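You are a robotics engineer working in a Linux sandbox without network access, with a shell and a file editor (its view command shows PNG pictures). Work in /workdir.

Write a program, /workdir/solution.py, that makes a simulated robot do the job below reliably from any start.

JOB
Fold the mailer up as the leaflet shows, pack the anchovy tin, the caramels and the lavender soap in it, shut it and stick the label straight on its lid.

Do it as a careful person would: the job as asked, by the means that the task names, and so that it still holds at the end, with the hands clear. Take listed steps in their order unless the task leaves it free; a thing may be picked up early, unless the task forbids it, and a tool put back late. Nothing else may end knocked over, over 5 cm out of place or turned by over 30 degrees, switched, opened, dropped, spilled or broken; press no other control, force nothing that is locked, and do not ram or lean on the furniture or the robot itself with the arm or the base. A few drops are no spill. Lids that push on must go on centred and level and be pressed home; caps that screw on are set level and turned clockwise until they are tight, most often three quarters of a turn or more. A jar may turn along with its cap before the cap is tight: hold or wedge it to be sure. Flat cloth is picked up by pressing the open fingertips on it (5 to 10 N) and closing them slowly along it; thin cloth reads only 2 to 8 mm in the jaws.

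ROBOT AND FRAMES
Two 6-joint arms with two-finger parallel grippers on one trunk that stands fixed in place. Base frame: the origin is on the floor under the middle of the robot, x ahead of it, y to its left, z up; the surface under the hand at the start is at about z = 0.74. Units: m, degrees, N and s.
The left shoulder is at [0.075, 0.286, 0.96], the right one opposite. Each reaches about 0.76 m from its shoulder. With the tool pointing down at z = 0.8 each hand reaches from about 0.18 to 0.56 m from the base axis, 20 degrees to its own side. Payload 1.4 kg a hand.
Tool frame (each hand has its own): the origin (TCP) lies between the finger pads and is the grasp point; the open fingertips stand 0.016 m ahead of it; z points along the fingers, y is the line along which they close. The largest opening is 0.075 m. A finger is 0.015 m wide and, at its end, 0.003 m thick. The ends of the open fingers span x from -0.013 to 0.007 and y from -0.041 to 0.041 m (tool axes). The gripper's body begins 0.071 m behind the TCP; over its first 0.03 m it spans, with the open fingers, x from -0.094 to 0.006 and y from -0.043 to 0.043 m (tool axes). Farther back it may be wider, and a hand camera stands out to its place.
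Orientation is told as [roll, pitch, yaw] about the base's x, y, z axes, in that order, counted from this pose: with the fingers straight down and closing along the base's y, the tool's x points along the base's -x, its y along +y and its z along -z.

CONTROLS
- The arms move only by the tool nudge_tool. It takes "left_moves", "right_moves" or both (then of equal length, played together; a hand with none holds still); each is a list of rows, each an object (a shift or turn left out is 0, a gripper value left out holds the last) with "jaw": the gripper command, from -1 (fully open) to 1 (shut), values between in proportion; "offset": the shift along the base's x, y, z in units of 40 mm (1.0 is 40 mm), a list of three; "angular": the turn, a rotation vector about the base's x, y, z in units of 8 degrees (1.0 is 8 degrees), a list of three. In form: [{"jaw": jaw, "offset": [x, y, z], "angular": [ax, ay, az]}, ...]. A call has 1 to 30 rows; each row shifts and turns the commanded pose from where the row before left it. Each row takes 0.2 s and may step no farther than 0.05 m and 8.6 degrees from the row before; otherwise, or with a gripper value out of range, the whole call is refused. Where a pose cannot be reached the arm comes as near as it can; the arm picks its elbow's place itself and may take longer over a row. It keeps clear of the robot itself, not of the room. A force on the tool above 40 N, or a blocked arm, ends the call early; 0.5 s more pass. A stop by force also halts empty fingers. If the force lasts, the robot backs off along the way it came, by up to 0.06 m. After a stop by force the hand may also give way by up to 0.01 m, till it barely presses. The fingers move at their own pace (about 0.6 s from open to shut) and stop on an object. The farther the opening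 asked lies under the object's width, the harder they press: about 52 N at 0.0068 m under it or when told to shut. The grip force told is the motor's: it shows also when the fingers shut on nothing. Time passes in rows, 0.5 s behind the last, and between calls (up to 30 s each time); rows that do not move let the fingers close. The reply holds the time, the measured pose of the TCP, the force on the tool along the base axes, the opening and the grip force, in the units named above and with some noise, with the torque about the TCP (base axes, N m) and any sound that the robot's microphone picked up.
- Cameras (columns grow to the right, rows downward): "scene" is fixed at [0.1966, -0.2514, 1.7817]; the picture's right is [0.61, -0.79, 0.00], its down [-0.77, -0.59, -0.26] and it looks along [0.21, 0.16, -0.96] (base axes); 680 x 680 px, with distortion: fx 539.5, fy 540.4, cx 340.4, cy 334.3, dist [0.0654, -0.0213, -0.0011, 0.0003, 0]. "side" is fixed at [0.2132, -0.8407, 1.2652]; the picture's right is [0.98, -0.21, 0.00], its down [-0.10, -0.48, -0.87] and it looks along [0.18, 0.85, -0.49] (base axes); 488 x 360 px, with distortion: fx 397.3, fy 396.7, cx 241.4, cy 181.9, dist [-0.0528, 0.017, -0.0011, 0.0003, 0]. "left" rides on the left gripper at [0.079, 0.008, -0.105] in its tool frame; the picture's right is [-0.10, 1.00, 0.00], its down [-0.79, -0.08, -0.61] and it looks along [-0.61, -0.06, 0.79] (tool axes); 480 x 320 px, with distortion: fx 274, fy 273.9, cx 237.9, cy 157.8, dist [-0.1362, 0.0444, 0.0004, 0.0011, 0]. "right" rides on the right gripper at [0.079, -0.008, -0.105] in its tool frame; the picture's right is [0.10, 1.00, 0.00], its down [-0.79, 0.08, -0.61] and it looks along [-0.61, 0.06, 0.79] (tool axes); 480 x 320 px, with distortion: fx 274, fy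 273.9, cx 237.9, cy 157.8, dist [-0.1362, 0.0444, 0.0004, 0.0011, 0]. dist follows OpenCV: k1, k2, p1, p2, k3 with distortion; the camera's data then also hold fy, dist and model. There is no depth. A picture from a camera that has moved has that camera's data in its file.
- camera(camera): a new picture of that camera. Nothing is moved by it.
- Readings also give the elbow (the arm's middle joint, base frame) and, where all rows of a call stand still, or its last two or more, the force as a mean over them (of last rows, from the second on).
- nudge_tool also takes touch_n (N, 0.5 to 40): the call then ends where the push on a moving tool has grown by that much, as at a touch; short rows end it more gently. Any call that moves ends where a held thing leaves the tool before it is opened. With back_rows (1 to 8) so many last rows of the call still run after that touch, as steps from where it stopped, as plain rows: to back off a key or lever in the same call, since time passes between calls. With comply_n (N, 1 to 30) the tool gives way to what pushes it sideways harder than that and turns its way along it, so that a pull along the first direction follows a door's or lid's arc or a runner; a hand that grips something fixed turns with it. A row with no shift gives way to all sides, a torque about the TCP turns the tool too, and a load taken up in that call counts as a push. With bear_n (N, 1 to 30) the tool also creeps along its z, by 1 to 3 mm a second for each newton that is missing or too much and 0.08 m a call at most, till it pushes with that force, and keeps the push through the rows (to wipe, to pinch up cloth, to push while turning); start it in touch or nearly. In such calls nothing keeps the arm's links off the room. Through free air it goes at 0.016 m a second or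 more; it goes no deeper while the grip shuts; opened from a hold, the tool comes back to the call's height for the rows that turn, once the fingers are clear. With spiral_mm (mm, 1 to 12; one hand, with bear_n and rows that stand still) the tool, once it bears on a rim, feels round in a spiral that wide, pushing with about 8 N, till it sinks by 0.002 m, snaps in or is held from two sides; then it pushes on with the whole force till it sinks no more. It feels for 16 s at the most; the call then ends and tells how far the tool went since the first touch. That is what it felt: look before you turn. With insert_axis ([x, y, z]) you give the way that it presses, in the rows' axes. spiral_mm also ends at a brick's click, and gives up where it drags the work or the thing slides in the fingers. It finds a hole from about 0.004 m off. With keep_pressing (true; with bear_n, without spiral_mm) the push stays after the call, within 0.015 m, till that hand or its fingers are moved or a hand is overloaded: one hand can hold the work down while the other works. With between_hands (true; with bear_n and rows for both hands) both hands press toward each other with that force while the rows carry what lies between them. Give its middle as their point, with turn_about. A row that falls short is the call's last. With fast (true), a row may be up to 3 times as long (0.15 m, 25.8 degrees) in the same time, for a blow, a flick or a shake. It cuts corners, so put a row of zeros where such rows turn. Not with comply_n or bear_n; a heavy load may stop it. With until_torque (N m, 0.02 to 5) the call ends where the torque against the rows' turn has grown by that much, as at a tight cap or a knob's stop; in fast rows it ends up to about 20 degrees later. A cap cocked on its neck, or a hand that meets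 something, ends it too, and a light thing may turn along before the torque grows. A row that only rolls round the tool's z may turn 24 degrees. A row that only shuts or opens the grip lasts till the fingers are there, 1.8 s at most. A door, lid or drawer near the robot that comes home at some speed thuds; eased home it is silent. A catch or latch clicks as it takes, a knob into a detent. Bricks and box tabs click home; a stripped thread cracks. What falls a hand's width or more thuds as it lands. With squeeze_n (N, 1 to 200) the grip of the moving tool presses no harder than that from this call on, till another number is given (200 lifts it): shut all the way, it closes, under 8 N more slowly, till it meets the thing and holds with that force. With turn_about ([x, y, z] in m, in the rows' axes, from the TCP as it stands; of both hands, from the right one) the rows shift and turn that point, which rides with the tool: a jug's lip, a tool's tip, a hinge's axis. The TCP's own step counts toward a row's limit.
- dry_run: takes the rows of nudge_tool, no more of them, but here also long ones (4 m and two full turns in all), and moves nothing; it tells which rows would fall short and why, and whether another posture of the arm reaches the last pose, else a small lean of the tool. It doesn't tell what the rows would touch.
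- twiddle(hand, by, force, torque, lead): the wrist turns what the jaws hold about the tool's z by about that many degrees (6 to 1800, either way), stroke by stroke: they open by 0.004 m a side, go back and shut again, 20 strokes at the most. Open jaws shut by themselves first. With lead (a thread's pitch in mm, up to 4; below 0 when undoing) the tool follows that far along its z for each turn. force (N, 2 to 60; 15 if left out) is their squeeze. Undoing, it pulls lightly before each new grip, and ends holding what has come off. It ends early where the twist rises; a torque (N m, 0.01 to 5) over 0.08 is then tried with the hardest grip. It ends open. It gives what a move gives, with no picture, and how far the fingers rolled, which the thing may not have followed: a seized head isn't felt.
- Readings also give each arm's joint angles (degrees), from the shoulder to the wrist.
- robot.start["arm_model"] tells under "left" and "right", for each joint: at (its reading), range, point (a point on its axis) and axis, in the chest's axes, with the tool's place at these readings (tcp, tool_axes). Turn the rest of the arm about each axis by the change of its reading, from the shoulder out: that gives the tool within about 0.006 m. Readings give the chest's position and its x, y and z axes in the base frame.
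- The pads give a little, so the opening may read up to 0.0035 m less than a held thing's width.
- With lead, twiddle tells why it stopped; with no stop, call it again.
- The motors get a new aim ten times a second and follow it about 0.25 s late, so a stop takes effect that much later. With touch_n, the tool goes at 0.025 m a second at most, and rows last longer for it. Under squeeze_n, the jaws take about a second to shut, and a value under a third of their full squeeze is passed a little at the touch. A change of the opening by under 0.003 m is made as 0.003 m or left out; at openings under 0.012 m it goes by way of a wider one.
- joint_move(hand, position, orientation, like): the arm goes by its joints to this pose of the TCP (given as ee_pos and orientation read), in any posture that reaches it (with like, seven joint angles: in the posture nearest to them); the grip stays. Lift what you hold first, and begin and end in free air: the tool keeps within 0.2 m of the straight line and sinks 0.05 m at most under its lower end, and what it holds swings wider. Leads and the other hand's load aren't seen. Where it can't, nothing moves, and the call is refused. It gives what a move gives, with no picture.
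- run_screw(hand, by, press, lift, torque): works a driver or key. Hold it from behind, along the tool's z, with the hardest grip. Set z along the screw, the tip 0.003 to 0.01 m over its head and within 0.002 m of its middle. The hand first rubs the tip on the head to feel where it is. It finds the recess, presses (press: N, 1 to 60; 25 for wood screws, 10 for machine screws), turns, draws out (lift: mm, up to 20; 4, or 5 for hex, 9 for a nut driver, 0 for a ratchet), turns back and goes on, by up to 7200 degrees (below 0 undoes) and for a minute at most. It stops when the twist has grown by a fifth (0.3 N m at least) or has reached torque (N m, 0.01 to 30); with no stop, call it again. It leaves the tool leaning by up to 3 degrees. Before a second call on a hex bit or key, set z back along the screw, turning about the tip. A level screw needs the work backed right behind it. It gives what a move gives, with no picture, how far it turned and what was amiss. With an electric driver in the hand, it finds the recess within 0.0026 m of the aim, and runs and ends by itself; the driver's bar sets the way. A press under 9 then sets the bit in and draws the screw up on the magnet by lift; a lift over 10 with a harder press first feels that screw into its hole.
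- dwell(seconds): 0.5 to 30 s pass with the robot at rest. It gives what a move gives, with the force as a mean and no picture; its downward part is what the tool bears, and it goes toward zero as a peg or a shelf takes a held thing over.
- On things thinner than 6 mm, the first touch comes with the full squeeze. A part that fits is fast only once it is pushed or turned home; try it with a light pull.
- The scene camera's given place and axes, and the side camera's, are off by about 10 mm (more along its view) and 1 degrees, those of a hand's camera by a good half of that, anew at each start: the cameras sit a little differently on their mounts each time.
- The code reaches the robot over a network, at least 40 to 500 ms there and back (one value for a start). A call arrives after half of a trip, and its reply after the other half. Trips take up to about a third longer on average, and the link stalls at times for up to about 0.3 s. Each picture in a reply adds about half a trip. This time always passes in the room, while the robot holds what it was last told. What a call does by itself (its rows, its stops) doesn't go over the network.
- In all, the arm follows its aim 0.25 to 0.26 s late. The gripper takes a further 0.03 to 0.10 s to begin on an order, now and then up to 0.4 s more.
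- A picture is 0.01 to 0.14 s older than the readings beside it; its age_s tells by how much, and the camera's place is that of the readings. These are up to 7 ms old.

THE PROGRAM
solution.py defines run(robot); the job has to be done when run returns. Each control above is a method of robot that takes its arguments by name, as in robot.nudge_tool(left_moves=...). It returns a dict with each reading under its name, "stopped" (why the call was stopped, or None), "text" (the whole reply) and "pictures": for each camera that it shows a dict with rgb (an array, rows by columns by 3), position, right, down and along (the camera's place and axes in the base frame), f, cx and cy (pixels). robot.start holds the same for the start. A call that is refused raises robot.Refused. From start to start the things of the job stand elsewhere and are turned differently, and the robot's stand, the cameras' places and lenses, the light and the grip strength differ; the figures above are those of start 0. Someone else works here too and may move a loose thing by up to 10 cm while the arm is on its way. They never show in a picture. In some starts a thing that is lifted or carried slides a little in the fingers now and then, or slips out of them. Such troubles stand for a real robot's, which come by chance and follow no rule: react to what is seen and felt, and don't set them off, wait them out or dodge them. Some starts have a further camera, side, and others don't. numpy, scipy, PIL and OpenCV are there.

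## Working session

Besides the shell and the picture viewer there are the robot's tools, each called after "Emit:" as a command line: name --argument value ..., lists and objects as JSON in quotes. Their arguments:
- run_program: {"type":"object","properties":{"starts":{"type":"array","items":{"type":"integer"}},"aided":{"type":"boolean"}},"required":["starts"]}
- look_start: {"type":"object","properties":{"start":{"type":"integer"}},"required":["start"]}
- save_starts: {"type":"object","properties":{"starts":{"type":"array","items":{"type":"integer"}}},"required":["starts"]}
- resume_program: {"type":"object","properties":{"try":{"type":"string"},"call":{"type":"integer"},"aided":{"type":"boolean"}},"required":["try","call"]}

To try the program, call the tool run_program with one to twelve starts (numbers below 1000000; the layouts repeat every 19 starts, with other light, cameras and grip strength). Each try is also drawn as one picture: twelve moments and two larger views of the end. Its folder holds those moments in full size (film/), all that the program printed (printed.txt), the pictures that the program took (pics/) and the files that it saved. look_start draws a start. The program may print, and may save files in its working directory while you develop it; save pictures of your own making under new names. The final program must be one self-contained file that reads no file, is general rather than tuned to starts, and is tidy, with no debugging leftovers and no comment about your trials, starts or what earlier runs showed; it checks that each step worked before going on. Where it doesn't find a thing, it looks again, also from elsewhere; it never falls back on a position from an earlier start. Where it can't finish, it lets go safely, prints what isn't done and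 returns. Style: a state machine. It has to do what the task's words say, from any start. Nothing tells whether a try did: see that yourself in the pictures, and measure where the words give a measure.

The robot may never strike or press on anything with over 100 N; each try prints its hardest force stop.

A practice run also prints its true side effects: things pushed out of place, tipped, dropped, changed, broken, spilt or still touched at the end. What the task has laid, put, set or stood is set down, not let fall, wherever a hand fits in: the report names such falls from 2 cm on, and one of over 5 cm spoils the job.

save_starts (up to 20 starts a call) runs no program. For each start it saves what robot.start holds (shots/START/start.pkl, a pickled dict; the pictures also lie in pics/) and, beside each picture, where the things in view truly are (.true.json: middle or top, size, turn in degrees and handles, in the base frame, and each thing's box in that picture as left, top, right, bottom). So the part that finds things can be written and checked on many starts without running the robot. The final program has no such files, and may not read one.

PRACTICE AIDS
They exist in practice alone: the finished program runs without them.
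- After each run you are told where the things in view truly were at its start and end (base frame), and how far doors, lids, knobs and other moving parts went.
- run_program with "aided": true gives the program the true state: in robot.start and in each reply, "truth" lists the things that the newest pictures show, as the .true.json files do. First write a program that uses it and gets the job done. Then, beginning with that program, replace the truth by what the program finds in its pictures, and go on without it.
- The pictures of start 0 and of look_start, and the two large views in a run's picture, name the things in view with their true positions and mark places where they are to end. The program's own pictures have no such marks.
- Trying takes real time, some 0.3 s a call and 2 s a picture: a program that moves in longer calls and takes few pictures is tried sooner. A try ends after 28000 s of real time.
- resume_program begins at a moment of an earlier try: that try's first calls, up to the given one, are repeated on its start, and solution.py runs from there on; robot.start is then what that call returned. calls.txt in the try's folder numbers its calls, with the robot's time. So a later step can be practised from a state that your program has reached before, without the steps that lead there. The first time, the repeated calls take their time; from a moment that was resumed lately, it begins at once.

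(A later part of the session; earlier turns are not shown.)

```bash
cd /workdir; cat src/h_plan.py src/z_job.py
```

```text
# ---------------------------------------------------------------- making room

COARSE = BALLS[(RADII >= 0.025) | (BALLS[:, 0] == 3) & (BALLS[:, 3] > 0.005) | (BALLS[:, 3] == -0.086) & (abs(BALLS[:, 2]) > 0.02)
               | (BALLS[:, 1] == -0.1)]
PIVOT = np.array([0.04, 0.0, 0.0])  # the middle of the blank
HOME = on_table(0, 0, 0)
AMPLE, LEAST = 0.022, 0.006


def thinned(points, step=0.012):
    return np.unique(np.round(points / step), axis=0) * step


def apart(poses, pose):
    """How far poses on the table are from one; a turn counts by how far it takes a point 0.15 m out."""
    return np.hypot(length(poses[..., :3, 3] - pose[:3, 3]), 0.15 * length(poses[..., :3, 0] - pose[:3, 0]))


class Puppet:
    """An arm in a rehearsal: it is always where it is told to be."""

    goal, contact, opening = HOME, TIP, 0.0
    pose = property(lambda self: self.goal)
    tip = property(lambda self: place(self.goal, TIP))


class Rehearsal(Hands):
    """Stands in for the hands, and notes where they and the card would go."""

    def __init__(self, worker):
        self.worker, self.arms = worker, {h: Puppet() for h in HANDS}
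        self.stops, self.pairs, self.card = {}, [], np.zeros((0, 3))

    def call(self, *_, **__):
        pass

    settle = call

    def grip(self, hand, jaw, **_):
        self[hand].opening = 0.075 * (1 - np.mean(jaw)) / 2

    def follow(self, paths, jaws=None, rest=0, pushes=None, **_):
        for hand, path in paths.items():
            arm, jaw, push = self[hand], (jaws or {}).get(hand), (pushes or {}).get(hand)
            if jaw is not None:
                self.grip(hand, jaw)
            stops = zip(path, np.broadcast_to(0.0 if push is None else push, (len(path), 3)))
            for arm.goal, push in list(stops)[::-5][::-1]:
                self.stops.setdefault(hand, []).append((arm.goal, place(arm.goal, arm.contact), push, arm.opening))
        if len(self.stops) == 2:
            self.pairs.append([len(self.stops[h]) - 1 for h in HANDS])
        self.card, self.heard = thinned(np.vstack([self.card, place(HOME, self.worker.outline())])), "click"


class Understudy(Closer):
    """Goes through a step without moving or looking, with the mailer at the origin."""

    box = HOME

    def __init__(self, worker):
        self.hands, self.sight = Rehearsal(self), SimpleNamespace(root=worker.sight.root)
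        self.angles, self.rolled, self.folds, self.loads = dict(worker.angles), set(worker.rolled), {}, {}

    def check(self, *_):
        pass

    expect = check

    def approach(self, hand, local, height, jaw=None):
        self.follow({hand: [local]}, {hand: jaw})

    def pack(self, name):
        for height in (0.0, 0.1):
            self.approach(GOODS[name]["hand"], self.bed(name) @ shifted(GRASP, height * UP), height, jaws_at(0.05))

    def stick_label(self, lean):
        self.lay_label(lean)
        self.dab_label()


class Planner(Closer):
    """Finds a place at which the arms have room for the next steps, and slides the mailer there."""

    def rehearsals(self, steps):
        """For each step in turn, a rehearsal of each of its ways."""
        worker = self
        for step in steps:
            doubles = [Understudy(worker) for _ in step.ways]
            for worker, way in zip(doubles, step.ways):
                getattr(worker, step.moves)(*way)
            yield [double.hands for double in doubles]

    def card_room(self, points):
        """How far the card keeps from the robot and from the things that are to stay where they are."""
        return np.min([off_robot(points)] + [slab.distance(points) for slab in self.solids(*GOODS)], 0).min(-1)

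    def margins(self, rehearsal, stations):
        """The least room that a rehearsed step has with the mailer at each station."""
        if len(stations) > 150:
            return np.concatenate([self.margins(rehearsal, part) for part in np.array_split(stations, len(stations) // 100 + 1)])
        shifts, radii, ordered = stations @ inverse(HOME), COARSE[:, 4], {}
        rooms = [self.card_room(place(shifts, rehearsal.card))]
        rooms += [stations[:, :3, 3] @ normal - offset - 0.03 for normal, offset in self.edges]
        for hand, stops in rehearsal.stops.items():
            arm, (poses, points, pushes, openings) = self.hands[hand], map(np.array, zip(*stops))
            q, points, pushes = arm.posture(shifts[:, None] @ poses), place(shifts, points), pushes @ np.swapaxes(shifts[:, :3, :3], 1, 2)
            _, origins, axes = arm.chain(q)
            led = q - arm.errors[:6] + (np.cross(axes, points[..., None, :] - origins) * pushes[..., None, :]).sum(-1) / STIFFNESS
            balls, ordered[hand] = balls_at(arm, q, openings, COARSE), balls_at(arm, led, openings, COARSE)
            rooms += [np.minimum(arm.slack(q) + 0.004, (arm.room(led) + 4) * 0.003).min(1),
                      (off_robot(ordered[hand]) - radii).min((1, 2)) + 0.004]
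            rooms += [(slab.distance(balls) - radii).min((1, 2)) for slab in self.solids(*GOODS)]
            rooms += [np.where(pushes[..., 2] < -0.9, points @ normal - offset + 0.01, 1).min(1) for normal, offset in self.edges]
        if rehearsal.pairs:
            near, (left, right) = COARSE[:, 0] < 2, (ordered[h][:, list(stops)] for h, stops in zip(HANDS, zip(*rehearsal.pairs)))
            rooms += [between(one[:, :, near], radii[near], other, radii).min(1) + 0.002 for one, other in ((left, right), (right, left))]
        return np.min(rooms, 0)

    def best_station(self, steps):
        """Where to do the next steps, and which of them: a lack of room is weighed against sliding the mailer once more."""
        places = [(x, y, yaw) for x in np.arange(0.3, 0.49, 0.02) for y in np.arange(-0.09, 0.25, 0.03) for yaw in range(-24, 41, 8)]
        stations = np.array([self.box] + [on_table(*p) for p in places])
        rooms = np.array([np.max([self.margins(way, stations) for way in ways], 0) for ways in self.rehearsals(steps)])
        lacks = (np.maximum(AMPLE - rooms, 0) / 0.014) ** 2 + 0.5 * apart(stations, on_table(0.38, 0, 0))
        ahead, stays = np.zeros(len(stations)), 0
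        for lack in lacks[::-1]:
            stays = 1 + stays * (ahead <= ahead.min() + 1)
            ahead = lack + np.minimum(ahead, ahead.min() + 1)
        far = apart(stations, self.box)
        best = (ahead + 2 * far + (far > 1e-4)).argmin()
        self.trace(f"station for {stays[best]} steps, worth {rooms[:stays[best], best].min() * 1e3:.0f}")
        return stations[best], steps[:stays[best]]

    def way_to(self, station):
        """Poses of the mailer, close together, that lead to a station: by way of a place where it has room to turn."""
        first, last = (np.r_[place(T, PIVOT)[:2], heading(T)] for T in (self.box, station))
        outline, ways = thinned(self.outline()), []
        for swing in {wrap(last[2] - first[2]), (last[2] - first[2]) % 360, (last[2] - first[2]) % -360}:
            end = np.r_[last[:2], first[2] + swing]
            ways += [[first, end]] + [[first, np.r_[spot, first[2]], np.r_[spot, end[2]], end]
                                      for spot in [first[:2], last[:2], *plane(0.3, 0.5, -0.08, 0.21, 0, 0.04).reshape(-1, 3)[:, :2]]]

        def poses(way):
            stops = [stop for a, b in zip(way, way[1:])
                     for stop in np.linspace(a, b, int(np.ceil(length((b - a) * [1, 1, 0.0035]) / 0.02)) + 1)[1:]]
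            return np.array([on_table(*stop) @ frame(-PIVOT) for stop in [first] + stops])

        def worth(path):
            room = np.min([self.card_room(place(path, outline))] + [place(path, PIVOT) @ n - offset - 0.06 for n, offset in self.edges], 0)
            return np.minimum(room - min(room[0] - 0.002, room[-1] - 0.002, AMPLE), 0).sum() - 0.0005 * len(path)

        return max(map(poses, ways), key=worth)

    def handhold(self, hand, to):
        """The local pose in which a hand presses on the mailer to slide it to a pose, and the point of the tool that presses."""
        spot = frame([-0.005, SIDE[hand] * (0.14 if self.angles[hand + " outer"] < 15 else 0.035), CARD])
        if max(self.angles["front"], self.angles["back"]) < 25:
            middle, swing = place(self.box, [0.03, 0, CARD]), wrap(heading(to) - heading(self.box))
            nearer = [0.38, 0.0, middle[2]] - (middle + place(to, [0.03, 0, CARD])) / 2
            spot = inverse(self.box) @ frame(middle + nearer * min(1, 0.045 / length(nearer)), rz(-swing / 2)) @ frame(SIDE[hand] * 0.08 * LEFT)
        poses, point = [spot @ tip_at([0, 0, 0], sided(hand, yaw, ahead, leftward))
                        for leftward in (-25, -38, -15) for ahead in (10, 25, -5) for yaw in (0, 30, -30, -60, 60, -90)], TIP
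        if hand in self.locked:
            poses, point = [self.on_side(hand, -0.005, twist) for twist in (14, 28, 0, 42, -14)], FLANK
        among, beyond = self.router(hand, SHUT), Router(self.hands, hand, self.solids(*GOODS), 0.0)
        beyond.other = place(to @ inverse(self.box), beyond.other)
        rooms = np.minimum(among.room(self.box @ frame(0.012 * UP) @ poses), beyond.room(to @ poses))
        return poses[np.minimum(rooms, 0.015 if point is TIP else 0.008).argmax()], point

    def slide(self, path):
        """Press on the mailer with both hands and take it along some poses."""
        holds, start = {}, self.box
        for hand in sorted(HANDS, key=lambda h: -SIDE[h] * self.hands[h].tip[1]):
            pose, self.hands[hand].contact = holds[hand] = self.handhold(hand, path[-1])
            self.travel(hand, start @ shifted(pose, 0.015 * UP), 0.05 + pose[2, 3], SHUT)
        self.look(cameras=["scene", *HANDS])
        if apart(start, self.box) > 0.012:
            raise Moved("the mailer has moved")
        self.follow({h: line(shifted(pose, 0.015 * UP), pose, 0.005) for h, (pose, _) in holds.items()}, pushes=dict.fromkeys(HANDS, -4 * UP), rest=2)
        self.take_along(HANDS, np.array([moved(A, gap(B, A) * k) for A, B in zip([self.box, *path], path) for k in (0.33, 0.67, 1)]) @ inverse(self.box))
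        self.sight.suppose("mailer", path[-1])
        self.expect(self.look(0.012), "the mailer can't be seen")

    def low_points(self, rehearsal, station):
        """Where the card and the hands come near the table in a rehearsed step."""
        shift, points = station @ inverse(HOME), [place(station @ inverse(HOME), rehearsal.card)]
        for hand, stops in rehearsal.stops.items():
            poses, _, _, openings = map(np.array, zip(*stops))
            balls = balls_at(self.hands[hand], self.hands[hand].posture(shift @ poses), openings)
            points += [(balls + RADII[:, None] * way).reshape(-1, 3) for way in np.vstack([np.eye(3), -np.eye(3)])]
        points = np.vstack(points)
        return thinned(points[points[:, 2] < TABLE + 0.03], 0.008)

    def clear(self, now, later):
        """Move the goods that lie at some points, to where they won't be in the way later either."""
        for name in GOODS:
            if name in self.sight.heights and not self.inside(name) and self.solid(name).distance(now).min() < 0.012:
                self.trace(f"clearing {name}")
                self.clear_away(name, np.vstack([now, later()]))
                self.park(GOODS[name]["hand"])

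    def arrange(self, steps, afresh):
        """Make room for the first of the steps. Gives the way to do it that has the most."""
        def busy():
            return np.vstack([self.low_points(max(ways, key=lambda way: min(AMPLE, self.margins(way, station[None])[0])), station)
                              for ways in self.rehearsals(covered) if ways[0].pairs])

        def rooms():
            return np.minimum([self.margins(way, self.box[None])[0] for way in ways], AMPLE)

        ways, station, covered = next(self.rehearsals(steps)), self.box, steps
        self.trace(f"rooms {rooms() * 1e3}")
        if afresh or rooms().max() < LEAST:
            station, covered = self.best_station(steps)
        if apart(station, self.box) > 0.001:
            path = self.way_to(station)
            self.trace(f"to {station[:2, 3] * 1e3} {heading(station):.0f} in {len(path)}")
            self.clear(place(path, thinned(self.outline())).reshape(-1, 3), busy)
            for stroke in np.array_split(path[1:], (len(path) + 4) // 6):
                self.slide(stroke)
            for _ in range(2):
                if rooms().max() < LEAST + 0.004 or apart(station, self.box) > 0.012:
                    self.slide([station])
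            for hand in HANDS:
                self.park(hand)
            self.trace(f"rooms {rooms() * 1e3}")
        best = rooms().argmax()
        if ways[best].pairs:
            self.clear(self.low_points(ways[best], self.box), busy)
        return steps[0].ways[best]


# ---------------------------------------------------------------- the job

# A step: whether it is done, its moves, the choices of arguments for them, and how far creases may be folded afterwards.
Step = namedtuple("Step", "name done moves ways ranges")
ATTEMPTS, MISHAPS = 5, 30
# For each kind of crease: its first and its greatest fold, the angle to which it should spring back, and the least that will do.
FOLDS = {"back": (150, 160, 86, 74), "front": (152, 160, 86, 74), "ear": (142, 158, 86, 66), "wing": (155, 165, 92, 74),
         "tuck": (105, 125, 55, 38)}


class Job(Planner):
    """The state machine. Each state is a method that gives the next state."""

    def __init__(self, hands):
        super().__init__(hands)
        self.step, self.way, self.attempts, self.mishaps, self.surveyed = None, None, Counter(), 0, False

    def further(self, crease):
        """How far to fold a crease for it to spring back as it should."""
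        first, most, aim, _ = FOLDS[crease.split()[-1]]
        last = self.folds.get(crease, 0.0)
        return first if last < first else min(last + max(aim - self.angles[crease], 0.0) / 0.55, most)

    def stays(self, crease, short):
        """Whether a crease is no more than so many degrees short of its angle, or will do and can't be folded farther."""
        _, most, aim, least = FOLDS[crease.split()[-1]]
        return self.angles[crease] > (least if self.folds.get(crease, 0.0) >= most else aim - short)

    def agenda(self):
        """The steps in their order."""
        a, further, stays, sides = self.angles, self.further, self.stays, ("right", "left")
        begun = bool(self.locked) or max(a[c] for c in CREASES if "ear" in c) > 30
        back = {("back",): (20, 116), ("lid",): (-16, 24), **{(h + " wing",): (-8, 32) for h in HANDS}}
        steps = [Step("crease the front and back walls", min(a["front"], a["back"]) > 24, "crease_walls", [(h,) for h in sides],
                      {("back",): (0, 72), ("front",): (0, 72)}),
                 Step("raise the back wall", a["back"] > 43, "overfold_back", [(h, 105) for h in HANDS], back),
                 Step("stand the back wall up", begun or stays("back", 5), "overfold_back", [(h, further("back")) for h in HANDS], back),
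                 Step("stand the front wall up", begun or stays("front", 5), "overfold_front", [(h, further("front")) for h in sides],
                      {("front",): (20, 116)})]
        for hand, end in (("right", "front"), ("left", "front"), ("right", "back"), ("left", "back")):
            ear = f"{hand} {end} ear"
            steps.append(Step(f"fold the {ear} in", hand in self.locked or stays(ear, 11), "fold_ear",
                              [(hand, end, further(ear))], {(ear,): (-20, 120)}))
        for hand in sides:
            bends = {(hand + " outer",): (0, 96), (hand + " top", hand + " inner"): (0, 30)}
            steps.append(Step(f"raise the {hand} side", a[hand + " outer"] > 35, "raise_side", [(hand,)], bends))
            firmness = 0.7 + 0.3 * np.clip(self.attempts[f"roll the {hand} side in"], 1, 3)
            steps.append(Step(f"roll the {hand} side in", hand in self.locked, "roll_side", [(hand, twist, firmness) for twist in (3, 12)],
                              {**bends, (hand + " top", hand + " inner"): (0, 92)}))
        steps += [Step(f"pack the {name}", name in self.stowed, "pack", [(name,)], {}) for name in GOODS]
        for hand in sides:
            wing = hand + " wing"
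            steps.append(Step(f"fold the {wing} in", a["lid"] > 60 or stays(wing, 11), "fold_wing", [(hand, further(wing))],
                              {("lid",): (-20, 28), (wing,): (0, 120)}))
        steps.append(Step("crease the tuck flap", a["lid"] > 60 or stays("tuck", 10), "crease_tuck", [(further("tuck"),)],
                          {("lid",): (-20, 28), ("tuck",): (0, 100)}))
        steps.append(Step("shut the lid", a["lid"] > 85, "shut_lid", [(110,)], {("lid",): (0, 96)}))
        steps.append(Step("stick the label on", self.labelled, "stick_label", [(-15,)], {}))
        return steps

    def withdraw(self, hand):
        """Ease any push, let go of the card, and draw back; a load stays in the jaws."""
        arm = self.hands[hand]
        if hand in self.loads and self.hands.carrying and not self.holding(self.carried):
            self.release(hand, 0.075)
        self.hands.ease(hand)
        if hand not in self.loads and arm.opening > 0.0015:
            self.hands.grip(hand, jaws_at(min(arm.opening + 0.02, 0.075)), squeeze_n=200)
        arm.contact, router = TIP, self.router(hand)
        if arm.tip[2] < TABLE + 0.14:
            ways = [shifted(arm.goal, 0.07 * unit(k * UP - arm.goal[:3, 2])) for k in (0, 1, 100)]
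            self.hands.go(hand, max(ways, key=lambda T: router.room(line(arm.goal, T, 0.01)).sum()), step=0.012)

    # ------------------------------------------------------------ states

    def surveying(self):
        self.survey()
        self.surveyed = True
        return "choosing"

    def choosing(self):
        self.step = next((step for step in self.agenda() if not step.done), None)
        if self.step is None:
            return "finishing"
        self.attempts[self.step.name] += 1
        return "arranging" if self.attempts[self.step.name] <= ATTEMPTS else "finishing"

    def arranging(self):
        self.way = self.arrange([step for step in self.agenda() if not step.done], self.way is None)
        return "working"

    def working(self):
        self.trace(f"== {self.step.name} {self.way}")
        getattr(self, self.step.moves)(*self.way)
        return "checking"

    def checking(self):
        for hand in HANDS:
            self.park(hand)
        self.expect(self.check(self.step.ranges, 0.005), "the mailer can't be seen")
        return "choosing"

    def recovering(self):
        """Get the hands clear, and find out how things stand."""
        self.mishaps += 1
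        if self.mishaps > MISHAPS:
            return "finishing"
        if not self.surveyed:
            return "surveying"
        for move in (self.withdraw, self.park):
            for hand in sorted(HANDS, key=lambda h: h == self.holder):
                with suppress(Trouble):
                    move(hand)
        if not self.reassess(self.step.ranges):
            self.seek(["mailer"])
        loose = [name for name in GOODS if name not in self.stowed and not (self.hands.carrying and name == self.carried)]
        lost = [thing for thing in ["feeder"] * (not self.peeled) + loose if not self.locate(thing, 0.003)]
        if lost:
            self.seek(lost)
        return "choosing"

    def finishing(self):
        for hand in HANDS:
            with suppress(Trouble, self.hands.robot.Refused):
                self.rise(hand, 0.1)
                self.park(hand) if self.surveyed else self.stand_aside(hand)
        left = [step.name for step in self.agenda() if not step.done] if self.surveyed else ["find the things"]
        print("Not done: " + "; ".join(left) if left else "The mailer is folded, packed, shut and labelled.")

    def advance(self, state):
        """Go through one state. Gives the next, or None at the end."""
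        try:
            return getattr(self, state)()
        except (Trouble, self.hands.robot.Refused) as trouble:
            print(f"While {state}: {trouble}")
            if isinstance(trouble, Moved) and self.step:
                self.attempts[self.step.name] -= 0.75
            return "recovering"


def run(robot):
    job, state = Job(Hands(robot)), "surveying"
    while state:
        state = job.advance(state)
```

```bash
cd /workdir; cat dev/rig2.py dev/devrun.py; cat dev/brief.sh dev/show.sh dev/lg.py dev/clr.py; nproc; free -g; ls runs | tail -20
```

```text
"""Harness for the vision-driven program: tracing against truth, snapshots, look logs."""
from devrun import *
from sol import *
import time,copy,traceback
cv2.setNumThreads(1)
NAMES={'mailer front wall':'front','mailer back wall':'back','mailer lid':'lid','mailer tuck flap':'tuck'}
for h in HANDS:
    NAMES.update({f'mailer {h} front ear':f'{h} front ear',f'mailer {h} back ear':f'{h} back ear',f'mailer {h} lid wing':f'{h} wing',f'mailer {h} outer wall':f'{h} outer',f'mailer {h} wall top':f'{h} top',f'mailer {h} inner wall':f'{h} inner'})
AB={n:(''.join(w[0] for w in n.split()).upper()) for n in CREASES}
def true_pose(spy,n):
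    t=spy.truth.get('label' if n=='feeder' else n)
    return t and on_table(*t['centre'][:2],t['yaw']+90*(n in('mailer','feeder','label')))
def _trace(self,text,hand=None,tip=TIP):
    spy=getattr(self.hands,'robot',None)
    if spy is None: return
    s=''
    if hand:
        a=self.hands[hand];I=inverse(self.box)
        s=f" {hand[0]} {place(I@a.pose,tip)*1e3} miss {(place(I@a.goal,tip)-place(I@a.pose,tip))*1e3} felt {I[:3,:3]@a.felt()}"
    print(f"  [{spy.n}] {text}{s}")
Worker.trace=_trace
_view=Sight.view
def view(self,camera,picture=None):
    v=_view(self,camera,picture);spy=self.hands.robot;v.n=getattr(spy,'n',0)
    if hasattr(spy,'fresh'): v.fresh=set(spy.fresh)
    return v
Sight.view=view
_locate=Worker.locate
def locate(self,thing,stirred=0.0,slack={},anywhere=False):
    spy=self.hands.robot
    if spy is None: return _locate(self,thing,stirred,slack,anywhere)
    rec=(thing,stirred,slack,self.sight.state.copy(),self.sight.doubt.astype(np.float32),dict(self.sight.heights),self.sight.root,dict(self.angles),[v.n for v in self.views])
    for v in self.views:
        if v.n not in spy.views:
            w=copy.copy(v);w.rgb=cv2.imencode('.png',np.clip(v.rgb*150,0,255).astype(np.uint8))[1];w.hidden=cv2.imencode('.png',v.hidden.astype(np.uint8))[1];w.shades={};spy.views[v.n]=1;pickle.dump(('view',v.n,w),spy.looks)
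    t0=time.time();ok=_locate(self,thing,stirred,slack,anywhere);fresh=set().union(*[v.fresh for v in self.views]);pickle.dump(('look',spy.n,rec,spy.truth,fresh),spy.looks);spy.looks.flush()
    s=f"  [{spy.n}] SEE {thing} {'' if ok else 'UNSEEN'}"
    if thing in self.sight.heights:
        P=self.sight.pose(thing);T=true_pose(spy,thing) if thing!='feeder' or not getattr(self,'peeled',0) else None;s+=' %.0f %.0f y%.1f'%(*P[:2,3]*1e3,heading(P))
        if T is not None: s+=' err %.0f %.0f %.1f'%(*(P-T)[:2,3]*1e3,wrap(heading(P)-heading(T),180 if thing in GOODS else 360))
    if thing=='mailer':
        tr={NAMES[n]:t['now'] for n,t in spy.truth.items() if n in NAMES and n in fresh};last=spy.__dict__.setdefault('lastA',{})
        for c,a in self.angles.items():
            if abs(a-last.get(c,0))>2 or (c in tr and abs(a-tr[c])>4): s+=f" {AB[c]}={a:.0f}"+(f"({tr[c]:.0f})" if c in tr else '');last[c]=a
    print(s,'%.1fs'%(time.time()-t0));return ok
Worker.locate=locate
def top():
    return getattr(S,'Job',Worker)
def begin(robot,run=None,n=0):
    spy=Spy(robot,n);spy.views={};spy.looks=open('looks.pkl','wb');pickle.dump(('start',robot.start),spy.looks);sys.stdout=open('trace.txt','w',buffering=1)
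    if run is None: w=top()(Hands(spy))
    else:
        w,tr=restore(run,n);w.__class__=top();w.hands.robot=spy;spy.truth={**tr,**spy.truth};w.views=[]
        if 'locked' in w.__dict__: w.rolled=w.__dict__.pop('locked')
        for k,v in top()(w.hands).__dict__.items(): w.__dict__.setdefault(k,v)
    return w,spy
def keep(w):
    v=w.views;w.views=[];st=w.__dict__.pop('step',None);snap((w,w.hands.robot.truth),w.hands);w.views=v;w.step=st
def drive(w,state='choosing',until=None,most=99,mishaps=3,tries=3):
    """Run the state machine; stop before a step whose name holds `until`."""
    spy=w.hands.robot;n=0;n0=spy.n;t0=time.time()
    try:
        while state:
            if state=='choosing' and spy.n>n0: keep(w)
            if state=='recovering' and w.mishaps>=mishaps or state=='arranging' and w.attempts[w.step.name]>tries: break
            if state=='arranging':
                n+=1
                if n>most or until and until in w.step.name: break
            if hasattr(w,'advance'): state=w.advance(state)
            else: state=getattr(w,state)()
    except Exception: traceback.print_exc(file=sys.stdout)
    finally: print('END',state,spy.n,'%.0fs'%(time.time()-t0),time.strftime('%H:%M'),spy.angles(),'|',spy.box());finish(spy)
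_init=Trouble.__init__
def _ti(s,*a): _init(s,*a);print('  !!',*a,[f.name for f in traceback.extract_stack()][-6:-1])
Trouble.__init__=_ti
def finish(spy):
    import resource
    print('cpu %.0fs mem %dMB'%(time.process_time(),resource.getrusage(0).ru_maxrss/1024));sys.stdout.flush();sys.stdout=sys.__stdout__
"""Development harness: loads src/*.py into one namespace, logs calls, snapshots for resuming."""
import glob, pickle, sys, types, os, numpy as np
def load_src():
    if 'sol' in sys.modules: return sys.modules['sol']
    m=types.ModuleType('sol');sys.modules['sol']=m
    for f in sorted(glob.glob('/workdir/src/*.py')):
        exec(compile(open(f).read(),f,'exec'),m.__dict__)
    return m
S=load_src()
np.set_printoptions(precision=1,suppress=True,linewidth=200)
class Spy:
    """Wraps the robot: counts calls, keeps truth, logs."""
    def __init__(s,robot,n=0):
        s._r=robot;s.start=robot.start;s.Refused=robot.Refused;s.n=n;s.log=open('log.pkl','wb');s.truth={t['name']:t for t in robot.start.get('truth',[])};s.fresh=set(s.truth);s.hook=None
    def __getattr__(s,name):
        def f(**kw):
            r=getattr(s._r,name)(**kw);s.n+=1
            for t in r.get('truth',[]): s.truth[t['name']]=t
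            s.fresh={t['name'] for t in r.get('truth',[])}
            for t in r.get('truth',[]):
                w=t['name'].split()
                if w[-1]=='ear' and f'mailer {w[2]} wall' not in s.fresh and f'mailer {w[2]} wall' in s.truth and abs(t['axis'][2])>0.3:
                    a=np.array(t['axis'])*np.sign(t['axis'][2]);n=f'mailer {w[2]} wall';y=np.radians(s.truth['mailer']['yaw']+90)
                    s.truth[n]={**s.truth[n],'now':np.degrees(np.arctan2(a[2],(a[0]*np.cos(y)+a[1]*np.sin(y))*(1 if w[2]=='back' else -1)))};s.fresh.add(n)
            pickle.dump(dict(n=s.n,name=name,kw=kw,r={k:v for k,v in r.items() if k!='pictures'}),s.log);s.log.flush()
            if r.get('stopped'): print(f'   [{s.n}] STOPPED',r['stopped'])
            for l in r['text'].split('\n'):
                if l.split(':')[0] in ('sound','heard','sounds','note') or 'short' in l: print(f'   [{s.n}] >>',l[:200])
            return r
        return f
    def angles(s):
        ab=lambda n:''.join(w[0] for w in n.split()[1:]).upper()
        return ' '.join(f"{ab(n)}={t['now']:.0f}{'' if n in s.fresh else '?'}" for n,t in sorted(s.truth.items()) if 'now' in t and abs(t['now'])>2.5)
    def box(s):
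        m=s.truth.get('mailer');return m and '%.0f %.0f %.0f y%.0f t%.0f'%(*np.array(m['centre'])*1e3,m['yaw']+90,m['tilt'])
def snap(obj,hands):
    spy=hands.robot;hands.robot=None
    pickle.dump(obj,open(f'ctx_{spy.n}.pkl','wb'));hands.robot=spy
    print(f'--- snapshot at call {spy.n}')
def restore(run,n):
    return pickle.load(open(glob.glob(f'/workdir/runs/{run}')[0]+f'/ctx_{n}.pkl','rb'))
def show(hs,h,msg='',B=None):
    a=hs[h];B=np.eye(4) if B is None else B
    tip=S.place(S.inverse(B),a.tip)*1e3;m=a.miss()
    print(f"[{hs.robot.n}] {msg} {h[0]} tip {tip} miss {B[:3,:3].T@m[:3]*1e3} felt {B[:3,:3].T@a.felt()} | {hs.robot.angles()} | {hs.robot.box()}")
def TOP():
    c=S.Folder
    while c.__subclasses__(): c=c.__subclasses__()[0]
    return c

def stream(path):
    out=[];f=open(path,'rb')
    while True:
        try: out.append(pickle.load(f))
        except EOFError: break
    return out[0] if len(out)==1 and isinstance(out[0],list) else out
# one line a step: the step, calls, what was measured afterwards
for d in /workdir/runs/$1*; do echo "## $(basename $d)"; f=$d/trace.txt; [ -f $f ] || f=$d/printed.txt
python - $f <<'P'
import sys,re
out=[];cur=None
for l in open(sys.argv[1]):
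    l=l.strip();m=re.match(r'\[(\d+)\] (.*)',l);t=m[2] if m else l
    if t.startswith('=='):
        w=re.sub(r'np.float64\((\d+)\.\d+\)',r'\1',t[3:]);w=re.sub(r" the|'|,\)|\)",'',w);cur=[f'{m[1]} {w}',{},[]];out.append(cur);continue
    if cur is None: cur=['survey',{},[]];out.append(cur)
    if t.startswith('SEE mailer'):
        for k,v in re.findall(r' ([A-Z]+)=(\S+)',t): cur[1][k]=v
        if 'UNSEEN' in t and 'UNSEEN' not in cur[2]: cur[2].append('UNSEEN')
    elif t.startswith('room ') and int(t.split()[2])<3: cur[2].append(t)
    elif t.startswith(('!!','STOPPED','to ','clearing','>>','Not done','END','The mailer','Traceback')) or 'Error' in t: cur[2].append(t[:110])
for c in out: print(c[0],'|',' '.join(f'{k}={v}' for k,v in c[1].items()),'|','; '.join(c[2][:7]+c[2][7:][-1:]))
P
done
# compact view of a run's trace: show.sh RUN_start [grep -v pattern] [width]
d=$(ls -d /workdir/runs/${1:-}* | tail -1); f=$d/trace.txt; [ -f $f ] || f=$d/printed.txt
grep -v "locate\|^ *File\|^     \|snapshot" $f | grep -v "${2:-swing\|lags}" | sed 's/np.float64(\([0-9]*\)\.[0-9]*)/\1/g; s/  */ /g; s/\[ /[/g; s/ [0-9.]*s$//' | cut -c1-${3:-150}
import pickle,sys,glob,numpy as np
sys.path.insert(0,'/workdir/dev')
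from rig2 import *
def LOG(run): return stream(glob.glob(f'/workdir/runs/{run}*')[0]+'/log.pkl')
def tr(l,names): 
    T={NAMES[t['name']]:t['now'] for t in l['r'].get('truth',[]) if t['name'] in NAMES}
    return ' '.join(f"{AB[c]}={T[c]:.0f}" for c in T if AB[c] in names)
if __name__=='__main__':
    L=LOG(sys.argv[1]);a,b=map(int,sys.argv[2:4]);h=sys.argv[4];names=sys.argv[5].split(',')
    for l in L:
        r=l['r']
        if a<=l['n']<=b and l['name']!='camera':
            m=[t for t in r.get('truth',[]) if t['name']=='mailer']
            print(l['n'],l['name'][:5],np.array(r[h+'_ee_pos'])*1e3,'op %.1f g%.0f'%(r[h+'_opening']*1e3,r[h+'_grip_force']),'F',np.array(r[h+'_ft_force']).round(),tr(l,names),m and (np.array(m[0]['centre'])*1e3).round(),[x[:90] for x in r['text'].split('\n') if x.startswith(('heard','stopped')) or 'short' in x] or '')
"""Clearance of a rehearsed step: arms (without the fingers' ends) against panels, and arm against arm."""
from dry2 import *
class Rec(Rehearsal):
    def __init__(s,w): super().__init__(w);s.rec=[]
    def follow(s,paths,jaws=None,rest=0,pushes=None,**k):
        super().follow(paths,jaws,rest,pushes)
        s.rec.append(({h:(s[h].goal,s[h].opening) for h in s.stops},s.worker.panels(),dict(s.worker.angles)))
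def clear(w,angles,moves,way,station=on_table(.38,0,0),cls=None,skip=-0.02,verbose=True):
    w.angles={**dict.fromkeys(CREASES,0.0),**angles};u=(cls or Understudy)(w);u.hands=Rec(u);getattr(u,moves)(*way)
    sh=station@inverse(HOME);out={}
    def put(k,v,i):
        if k not in out or v<out[k][0]: out[k]=(v,i)
    for i,(st,panels,ang) in enumerate(u.hands.rec):
        B={}
        for h,(T,o) in st.items():
            q=w.hands[h].posture(sh@T);B[h]=b=balls_at(w.hands[h],q,o);put(h[0]+' slack',w.hands[h].slack(q),i);put(h[0]+' robot',(off_robot(b)-RADII).min(),i)
            m=~((BALLS[:,5]!=0)&(BALLS[:,3]>skip))
            for n,P in panels.items():
                if abs(P[2,2]-1)+abs(P[2,3])>0.003: put(h[0]+' '+n,(Slab(station@P,PANELS[n][3],CARD).distance(b[m])-RADII[m]).min(),i)
        if len(B)==2: put('arms',between(B['left'],RADII,B['right'],RADII),i)
    if verbose: print(moves,way,' '.join(f"{k}:{v*1e3:.0f}@{i}" for k,(v,i) in sorted(out.items(),key=lambda t:t[1][0]) if v<0.016),'/',len(u.hands.rec))
    return out
if __name__=='__main__':
    w=layout(5)
    clear(w,{'front':41,'back':33},'overfold_back',('left',100))
    clear(w,{'front':41,'back':53},'overfold_back',('left',150))
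    clear(w,{'front':41,'back':53},'overfold_front',('right',150))
    clear(w,{'front':41,'back':88,'left wing':15},'overfold_front',('right',150))
    A={'front':86,'back':86,'left wing':15}
    for h,e in (("right", "front"), ("left", "front"), ("right", "back"), ("left", "back")):
        clear(w,A,'fold_ear',(h,e,142));A[f'{h} {e} ear']=85
    clear(w,A,'raise_side',('right',));clear(w,A,'raise_side',('left',))
    A.update({'right outer':50,'right top':10,'right inner':10});clear(w,A,'roll_side',('right',))
    A.update({'left outer':50,'left top':10,'left inner':10});clear(w,A,'roll_side',('left',))
2
               total        used        free      shared  buff/cache   available
Mem:               3           0           2           0           0           3
Swap:              0           0           0
066_start5
067_start5
068_start5
069_start5
070_start5
071_start5
072_start5
073_start5
074_start5
075_start0
075_start2
075_start5
076_start0
076_start1
076_start2
076_start3
076_start4
076_start5
076_start8
076_start9
```

```bash
cd /workdir; bash dev/brief.sh 076_start9; bash dev/show.sh 076_start9 | tail -60; ls runs/076_start9 | head -50; cat dev/reg.py
```

```text
## 076_start9
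survey |  | to [400.   0.] -16 in 4
103 crease front and back walls (left |  | STOPPED stopped in row 4 (left hand): the arm was blocked (hand on something outside); the commanded pose is n; !! stopped in row 4 (left hand): the arm was blocked (hand on something outside); the commanded pose is now th
141 crease front and back walls (left | B=33(32) F=41(41) | 
219 raise back wall (right, 105 | B=53(52) RW=19(8) | 
256 stand back wall up (right, 150 | RW=10(8) B=85(87) L=4 RBE=0(-12) | 
298 stand front wall up (right, 152 | LBE=0(-12) LW=2(0) F=87(86) LFE=0(-11) RFE=0(-11) RBE=0(-12) | 
340 fold right front ear in (right, front, 142 | LFE=0(-11) LBE=0(-12) RFE=86(83) F=80(80) RBE=0(-12) | 
382 fold left front ear in (left, front, 142 | LFE=88(85) RBE=0(-12) | 
425 fold right back ear in (right, back, 142 | LFE=89(85) LBE=0(-12) B=78(79) RBE=86(83) L=1 LW=0 RFE=87(83) | to [380.   0.] 0 in 4
492 fold left back ear in (left, back, 142 | RFE=87(83) LBE=-14(-12) RBE=84(83) L=-1(1) LFE=86(85) | STOPPED stopped in row 3 (left hand): the force on the tool passed its limit at 40 N (the readings are from af; !! stopped in row 3 (left hand): the force on the tool passed its limit at 40 N (the readings are from after t; !! the left hand can't reach [0.5 0.2 0.9] ['travel', 'rise', 'go', 'follow', 'plan']; to [380.   0.] 0 in 2
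539 fold left back ear in (left, back, 142 | RFE=85(83) LBE=86 | 
582 raise right side (right | RT=14(5) RI=13(21) RO=41(41) RW=8(8) | 
635 roll right side in (right, 3, 1 | RI=74(87) F=91(91) B=89(89) RT=74(92) LFE=87(96) LBE=87(91) RBE=84(90) RO=90(90) RFE=85(90) | >> heard: click, click
691 raise left side (left | LBE=86(84) RBE=83(90) RT=74(92) RI=74(87) LT=12(1) LI=12(24) LO=43(42) | 
743 roll left side in (left, 3, 1 | LI=70(87) RBE=84(90) RT=74(93) RI=74(87) LT=68(92) RO=92(90) LO=90(90) LBE=84(90) | STOPPED stopped in row 3 (left hand): the held thing left the tool; the commanded pose is now the measured one; >> heard: click, click
799 pack anchovy tin (anchovy tin | LT=67(92) LI=69(87) RO=90 RT=74(93) RI=74(87) | room l -10
836 pack caramels (caramels | LT=66(92) RBE=85(90) RT=74(93) RI=74(87) LI=69(87) | room l -7
892 pack lavender soap (lavender soap | LT=66(92) LI=69(87) RT=74(93) RI=74(87) | 
931 fold right wing in (right, 155 | LT=66(93) LI=69(87) RO=93 RT=74(93) RI=74(87) RBE=85(90) L=-3 LBE=84(90) RW=94(92) | 
972 fold left wing in (left, 155 | LT=66(93) LI=69(87) RO=91(90) RT=74(93) RI=74(87) LBE=85(90) LW=96(95) RBE=85(90) | 
1016 crease tuck flap (105 | LT=66(93) LI=69(87) RT=73(93) B=91(89) L=0 T=55(54) RI=74(87) | 
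1051 shut lid (110 | LT=65(92) LI=69(87) RT=73(93) L=85(92) T=87(88) RI=74(87) RFE=83 | 
1078 shut lid (110 | L=85(92) LT=65(92) LI=69(87) RT=73(93) RI=74(87) T=90(88) | 
1104 shut lid (110 | L=85(92) LT=65(92) LI=69(87) RT=73(93) RI=74(87) T=87(88) | END arranging 1133 2758s 10:37 BW=91 FW=90 LBE=90? LFE=90? LIW=87 LLW=95 LOW=90 LWT=92 L=92 RBE=90? RFE=90? RI
 [1051] SEE mailer 390 2 y-0.4 err -11 0 0.6 LT=66(93) LI=69(87) RT=73(93) RI=74(87)
 [1051] rooms [22.]
 [1051] == shut the lid (110,)
 [1052] room r 7
 [1056] SEE mailer 390 3 y-0.1 err -11 1 0.9 LT=66(93) LI=69(87) RT=73(93)
 [1058] forked [2, 63, 36, -14, 16] 0.0494 r [36.4 13.2 189.6] miss [1.4 1.8 4.2] felt [-0.2 -0.3 -0.1]
 [1059] forked [6, 80, 35, -2, 14] 0.0494 r [29.3 12.7 177.3] miss [-1.1 2.3 3.7] felt [0.3 0.1 -3. ]
 [1060] forked [9, 96, 34, 12, 7] 0.0434 r [25.3 12.7 168.3] miss [-4. 2.3 -1.2] felt [0.5 0.4 -4.2]
 [1061] forked [12, 102, 34, 22, 0] 0.0377 r [22.8 12.9 158.8] miss [-8.3 2.1 -1. ] felt [-0.1 0.5 -5.2]
 [1062] forked [30, 104, 34, 24, 0] 0.0382 r [-11.6 11.7 133.5] miss [0.2 3.3 5.7] felt [-0.3 -0.2 -2. ]
 [1063] forked [45, 105, 34, 26, 0] 0.0384 r [-27. 11.6 114.6] miss [-0.3 3.4 3.8] felt [-0. -0. -2.2]
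 [1064] forked [56, 110, 34, 27, 0] 0.0382 r [-35.7 10.9 96.5] miss [1.4 4.1 4.4] felt [-0.7 -1. -0.8]
 [1065] forked [69, 110, 33, 27, 0] 0.0343 r [-41.1 9.8 77.2] miss [0.9 5.2 3. ] felt [2.1 0.9 -5.2]
 [1066] forked [73, 75, 27, 26, 0] 0.0427 r [-39.8 10.7 80.1] miss [-9.9 4.3 -1.5] felt [-3.2 -0.3 -1.7]
 [1067] forked [81, 25, 22, 25, 0] 0.0456 r [-49.5 10.1 71. ] miss [-6.7 4.9 2.2] felt [-2.3 -0.2 -1.2]
 [1068] forked [91, -8, 22, 24, 0] 0.0456 r [-51.2 9.3 63.1] miss [-6.3 5.7 -3.2] felt [-0.4 1.6 -8.1]
 [1073] room r 79
 [1078] SEE mailer 395 3 y-0.7 err -11 1 0.3 L=91(92) T=90(88) LT=65(92) LI=69(87) RT=73(93) RI=74(87)
 [1078] scan lid 84 81
 [1078] SEE mailer 395 3 y-0.7 err -11 1 0.3 L=85(92) T=87(88) LT=65(92) LI=69(87) RFE=83 RT=73(93) RI=74(87)
 [1078] rooms [22.]
 [1078] == shut the lid (110,)
 [1079] room r 22
 [1083] SEE mailer 395 4 y-0.6 err -11 2 0.4 L=85(92) LT=65(92) LI=69(87) RT=73(93) RI=74(87)
 [1084] forked [2, 63, 36, -14, 16] 0.0485 r [41.2 12.2 176.8] miss [-0.4 2.8 17.4] felt [-0.4 -0.6 1.8]
 [1085] forked [6, 80, 35, -2, 14] 0.0485 r [32.3 9.1 160.6] miss [-1.3 5.9 20.9] felt [-0. -0.2 1.3]
 [1086] forked [9, 96, 34, 12, 7] 0.0427 r [29.7 9.8 156. ] miss [-5.9 5.2 11.7] felt [0.4 0.4 -0. ]
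 [1087] forked [12, 102, 34, 22, 0] 0.0396 r [26.2 8.5 144.7] miss [-9.3 6.5 13.7] felt [0.2 0.5 0.3]
 [1088] forked [30, 104, 34, 24, 0] 0.0396 r [-22.5 1.5 114.4] miss [13.3 13.5 25.9] felt [1.1 0.4 0.9]
 [1089] forked [45, 105, 34, 26, 0] 0.0396 r [-36. 3.7 96.9] miss [10.5 11.3 22.8] felt [0.4 -0.1 2. ]
 [1090] forked [56, 110, 34, 27, 0] 0.0365 r [-36.4 4.9 83.6] miss [3.6 10.1 18.7] felt [-1.7 -1. 2.2]
 [1091] forked [69, 110, 33, 27, 0] 0.0365 r [-44.1 6.5 67.4] miss [5.2 8.5 14.2] felt [1. 0.4 -1.4]
 [1092] forked [73, 75, 27, 26, 0] 0.0437 r [-52. 9.1 67.1] miss [3.5 5.9 13.1] felt [-2.1 -1.2 1.8]
 [1093] forked [81, 25, 22, 25, 0] 0.0468 r [-56.8 8. 62.8] miss [1.7 7. 12.2] felt [-1.1 -0.3 1. ]
 [1094] forked [91, -8, 22, 24, 0] 0.0463 r [-58.1 7.8 63.6] miss [1.6 7.2 -2. ] felt [1.5 3. -9.6]
 [1099] room r 83
 [1104] SEE mailer 400 5 y-2.1 err -6 3 -1.1 L=92(92) T=90(88) LT=65(92) LI=69(87) RT=73(93) RI=74(87)
 [1104] scan lid 84 76
 [1104] SEE mailer 400 5 y-2.1 err -6 3 -1.1 L=85(92) LT=65(92) LI=69(87) RT=73(93) RI=74(87)
 [1104] rooms [20.3]
 [1104] == shut the lid (110,)
 [1105] room r 16
 [1109] SEE mailer 400 5 y-1.9 err -6 3 -0.9 L=84(92) LT=65(92) LI=69(87) RT=73(93) RI=74(87)
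 [1113] forked [2, 63, 36, -14, 16] 0.0487 r [41.4 11.9 187.6] miss [-0. 3.1 6.6] felt [-0.2 0.1 -0.3]
 [1114] forked [6, 80, 35, -2, 14] 0.0487 r [32.3 6.8 169.6] miss [-0.9 8.2 11.9] felt [0.4 0.9 -1.3]
 [1115] forked [9, 96, 34, 12, 7] 0.0427 r [27.4 8.4 156.3] miss [-3.1 6.6 11.5] felt [-0.1 -0.3 0.5]
 [1116] forked [12, 102, 34, 22, 0] 0.0398 r [23.8 8.7 144.8] miss [-6.5 6.3 13.7] felt [0.1 -0. 0.5]
 [1117] forked [30, 104, 34, 24, 0] 0.0398 r [-22.9 0.6 121.7] miss [14.1 14.4 18.7] felt [1.6 1.3 -1.6]
 [1118] forked [45, 105, 34, 26, 0] 0.0398 r [-32.2 2.8 105.1] miss [6.9 12.2 14.8] felt [1.1 1.3 -1.5]
 [1119] forked [56, 110, 34, 27, 0] 0.0367 r [-40.2 -0.3 86.3] miss [7.7 15.3 16.2] felt [-0.2 0.2 2.3]
 [1120] forked [69, 110, 33, 27, 0] 0.0367 r [-44.5 6.3 68.8] miss [5.8 8.7 13.1] felt [-0.2 -0.3 1.8]
 [1121] forked [73, 75, 27, 26, 0] 0.0427 r [-57.5 3.1 66.1] miss [9.2 11.9 14.5] felt [-1.2 -0.6 0.5]
 [1122] forked [81, 25, 22, 25, 0] 0.0456 r [-60.7 3.3 63.2] miss [5.8 11.7 12.2] felt [-1.4 -0.7 1.1]
 [1123] forked [91, -8, 22, 24, 0] 0.0454 r [-62.2 2.9 63.4] miss [5.8 12.1 -1.4] felt [0.6 1.9 -8. ]
 [1128] room r 88
 [1133] SEE mailer 403 5 y-2.2 err -3 3 -1.2 L=91(92) LT=65(92) LI=69(87) RT=73(93) RI=74(87)
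 [1133] scan lid 84 84
 [1133] SEE mailer 402 5 y-2.2 err -4 3 -1.2 L=85(92) T=87(88) LT=65(92) LI=69(87) RT=73(93) RI=74(87)
END arranging 1133 2758s 10:37 BW=91 FW=90 LBE=90? LFE=90? LIW=87 LLW=95 LOW=90 LWT=92 L=92 RBE=90? RFE=90? RIW=87 RLW=92 ROW=90 RWT=93 TF=88 | 406 2 
cpu 113s mem 213MB
calls.txt
ctx_1016.pkl
ctx_1051.pkl
ctx_1078.pkl
ctx_1104.pkl
ctx_1133.pkl
ctx_141.pkl
ctx_219.pkl
ctx_256.pkl
ctx_298.pkl
ctx_340.pkl
ctx_382.pkl
ctx_425.pkl
ctx_467.pkl
ctx_516.pkl
ctx_58.pkl
ctx_582.pkl
ctx_635.pkl
ctx_691.pkl
ctx_743.pkl
ctx_799.pkl
ctx_836.pkl
ctx_892.pkl
ctx_931.pkl
ctx_972.pkl
film
film.png
log.pkl
looks.pkl
pics
printed.txt
solution.py
trace.txt
from dry2 import *
def parts(w,reh,B):
    sh=B@inverse(HOME);o={};balls={};r=COARSE[:,4]
    for h,stops in reh.stops.items():
        a=w.hands[h];P,pt,pu,op=map(np.array,zip(*stops));q=a.posture(sh@P);_,og,ax=a.chain(q);pt=place(sh,pt);pu=pu@sh[:3,:3].T
        led=q+(np.cross(ax,pt[:,None]-og)*pu[:,None]).sum(-1)/STIFFNESS
        for nm,qq,add in (('',q,0),('led',led,4)):
            m=np.degrees(np.minimum(qq-a.limits[:,0],a.limits[:,1]-qq));m[:,2]=np.minimum(m[:,2],np.degrees(qq[:,2])-(20 if add else 28));k,j=np.unravel_index(m.argmin(),m.shape)
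            o[f'{h[0]}{nm}J{j}={np.degrees(qq[k,j]):.0f}@{k}/{len(q)}']=(m.min()+add)*3-3
        d=off_robot(balls_at(a,led,op,COARSE))-r;k,j=np.unravel_index(d.argmin(),d.shape);o[f'{h[0]}body{COARSE[j,0]:.0f}r{r[j]*1e3:.0f}@{k}/{len(q)}']=d.min()*1e3+4;balls[h]=balls_at(a,led,op,COARSE)
    if reh.pairs:
        l,g=(balls[h][list(s)] for h,s in zip(HANDS,zip(*reh.pairs)));d=length(l[:,:,None]-g[:,None])-r[:,None]-r+((COARSE[:,0]>1)[:,None]&(COARSE[:,0]>1));k,i,j=np.unravel_index(d.argmin(),d.shape);o[f'hands{i},{j}@{k}/{len(d)}']=d.min()*1e3+2
    return min(o,key=o.get)
def region(w,reh,c=(0.38,0,0),thr=0.012):
    s=''
    for ax,(st,n) in enumerate(((0.01,15),(0.01,25),(3,20))):
        for sg in(-1,1):
            P=np.array(c,float)+np.outer(np.arange(n+1)*st*sg,np.eye(3)[ax]);B=np.array([on_table(*p) for p in P]);m=w.margins(reh,B);bad=np.flatnonzero(m<thr)
            k=bad[0] if len(bad) else n;s+=' %s%.0f %s'%('xyw'[ax] if sg<0 else '..',P[max(k-1,0),ax]*(100 if ax<2 else 1),parts(w,reh,B[k]) if len(bad) else '')
        s+=' |'
    return s
def free_worker():
    w=layout(5);w.edges=[]
    for t in('feeder','leaflet'): del w.sight.heights[t]
    for a in w.hands.arms.values(): a.errors=a.errors*0
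    return w
if __name__=='__main__':
    w=free_worker();steps=w.agenda();print(np.degrees(w.hands['left'].limits).T)
    for st,ways in zip(steps,w.rehearsals(steps)):
        if 'left' in str(st.ways[0]) and len(st.ways)==1 and 'pack' not in st.name: continue
        print(st.name[:26],st.ways[0][0],region(w,ways[0]))
```

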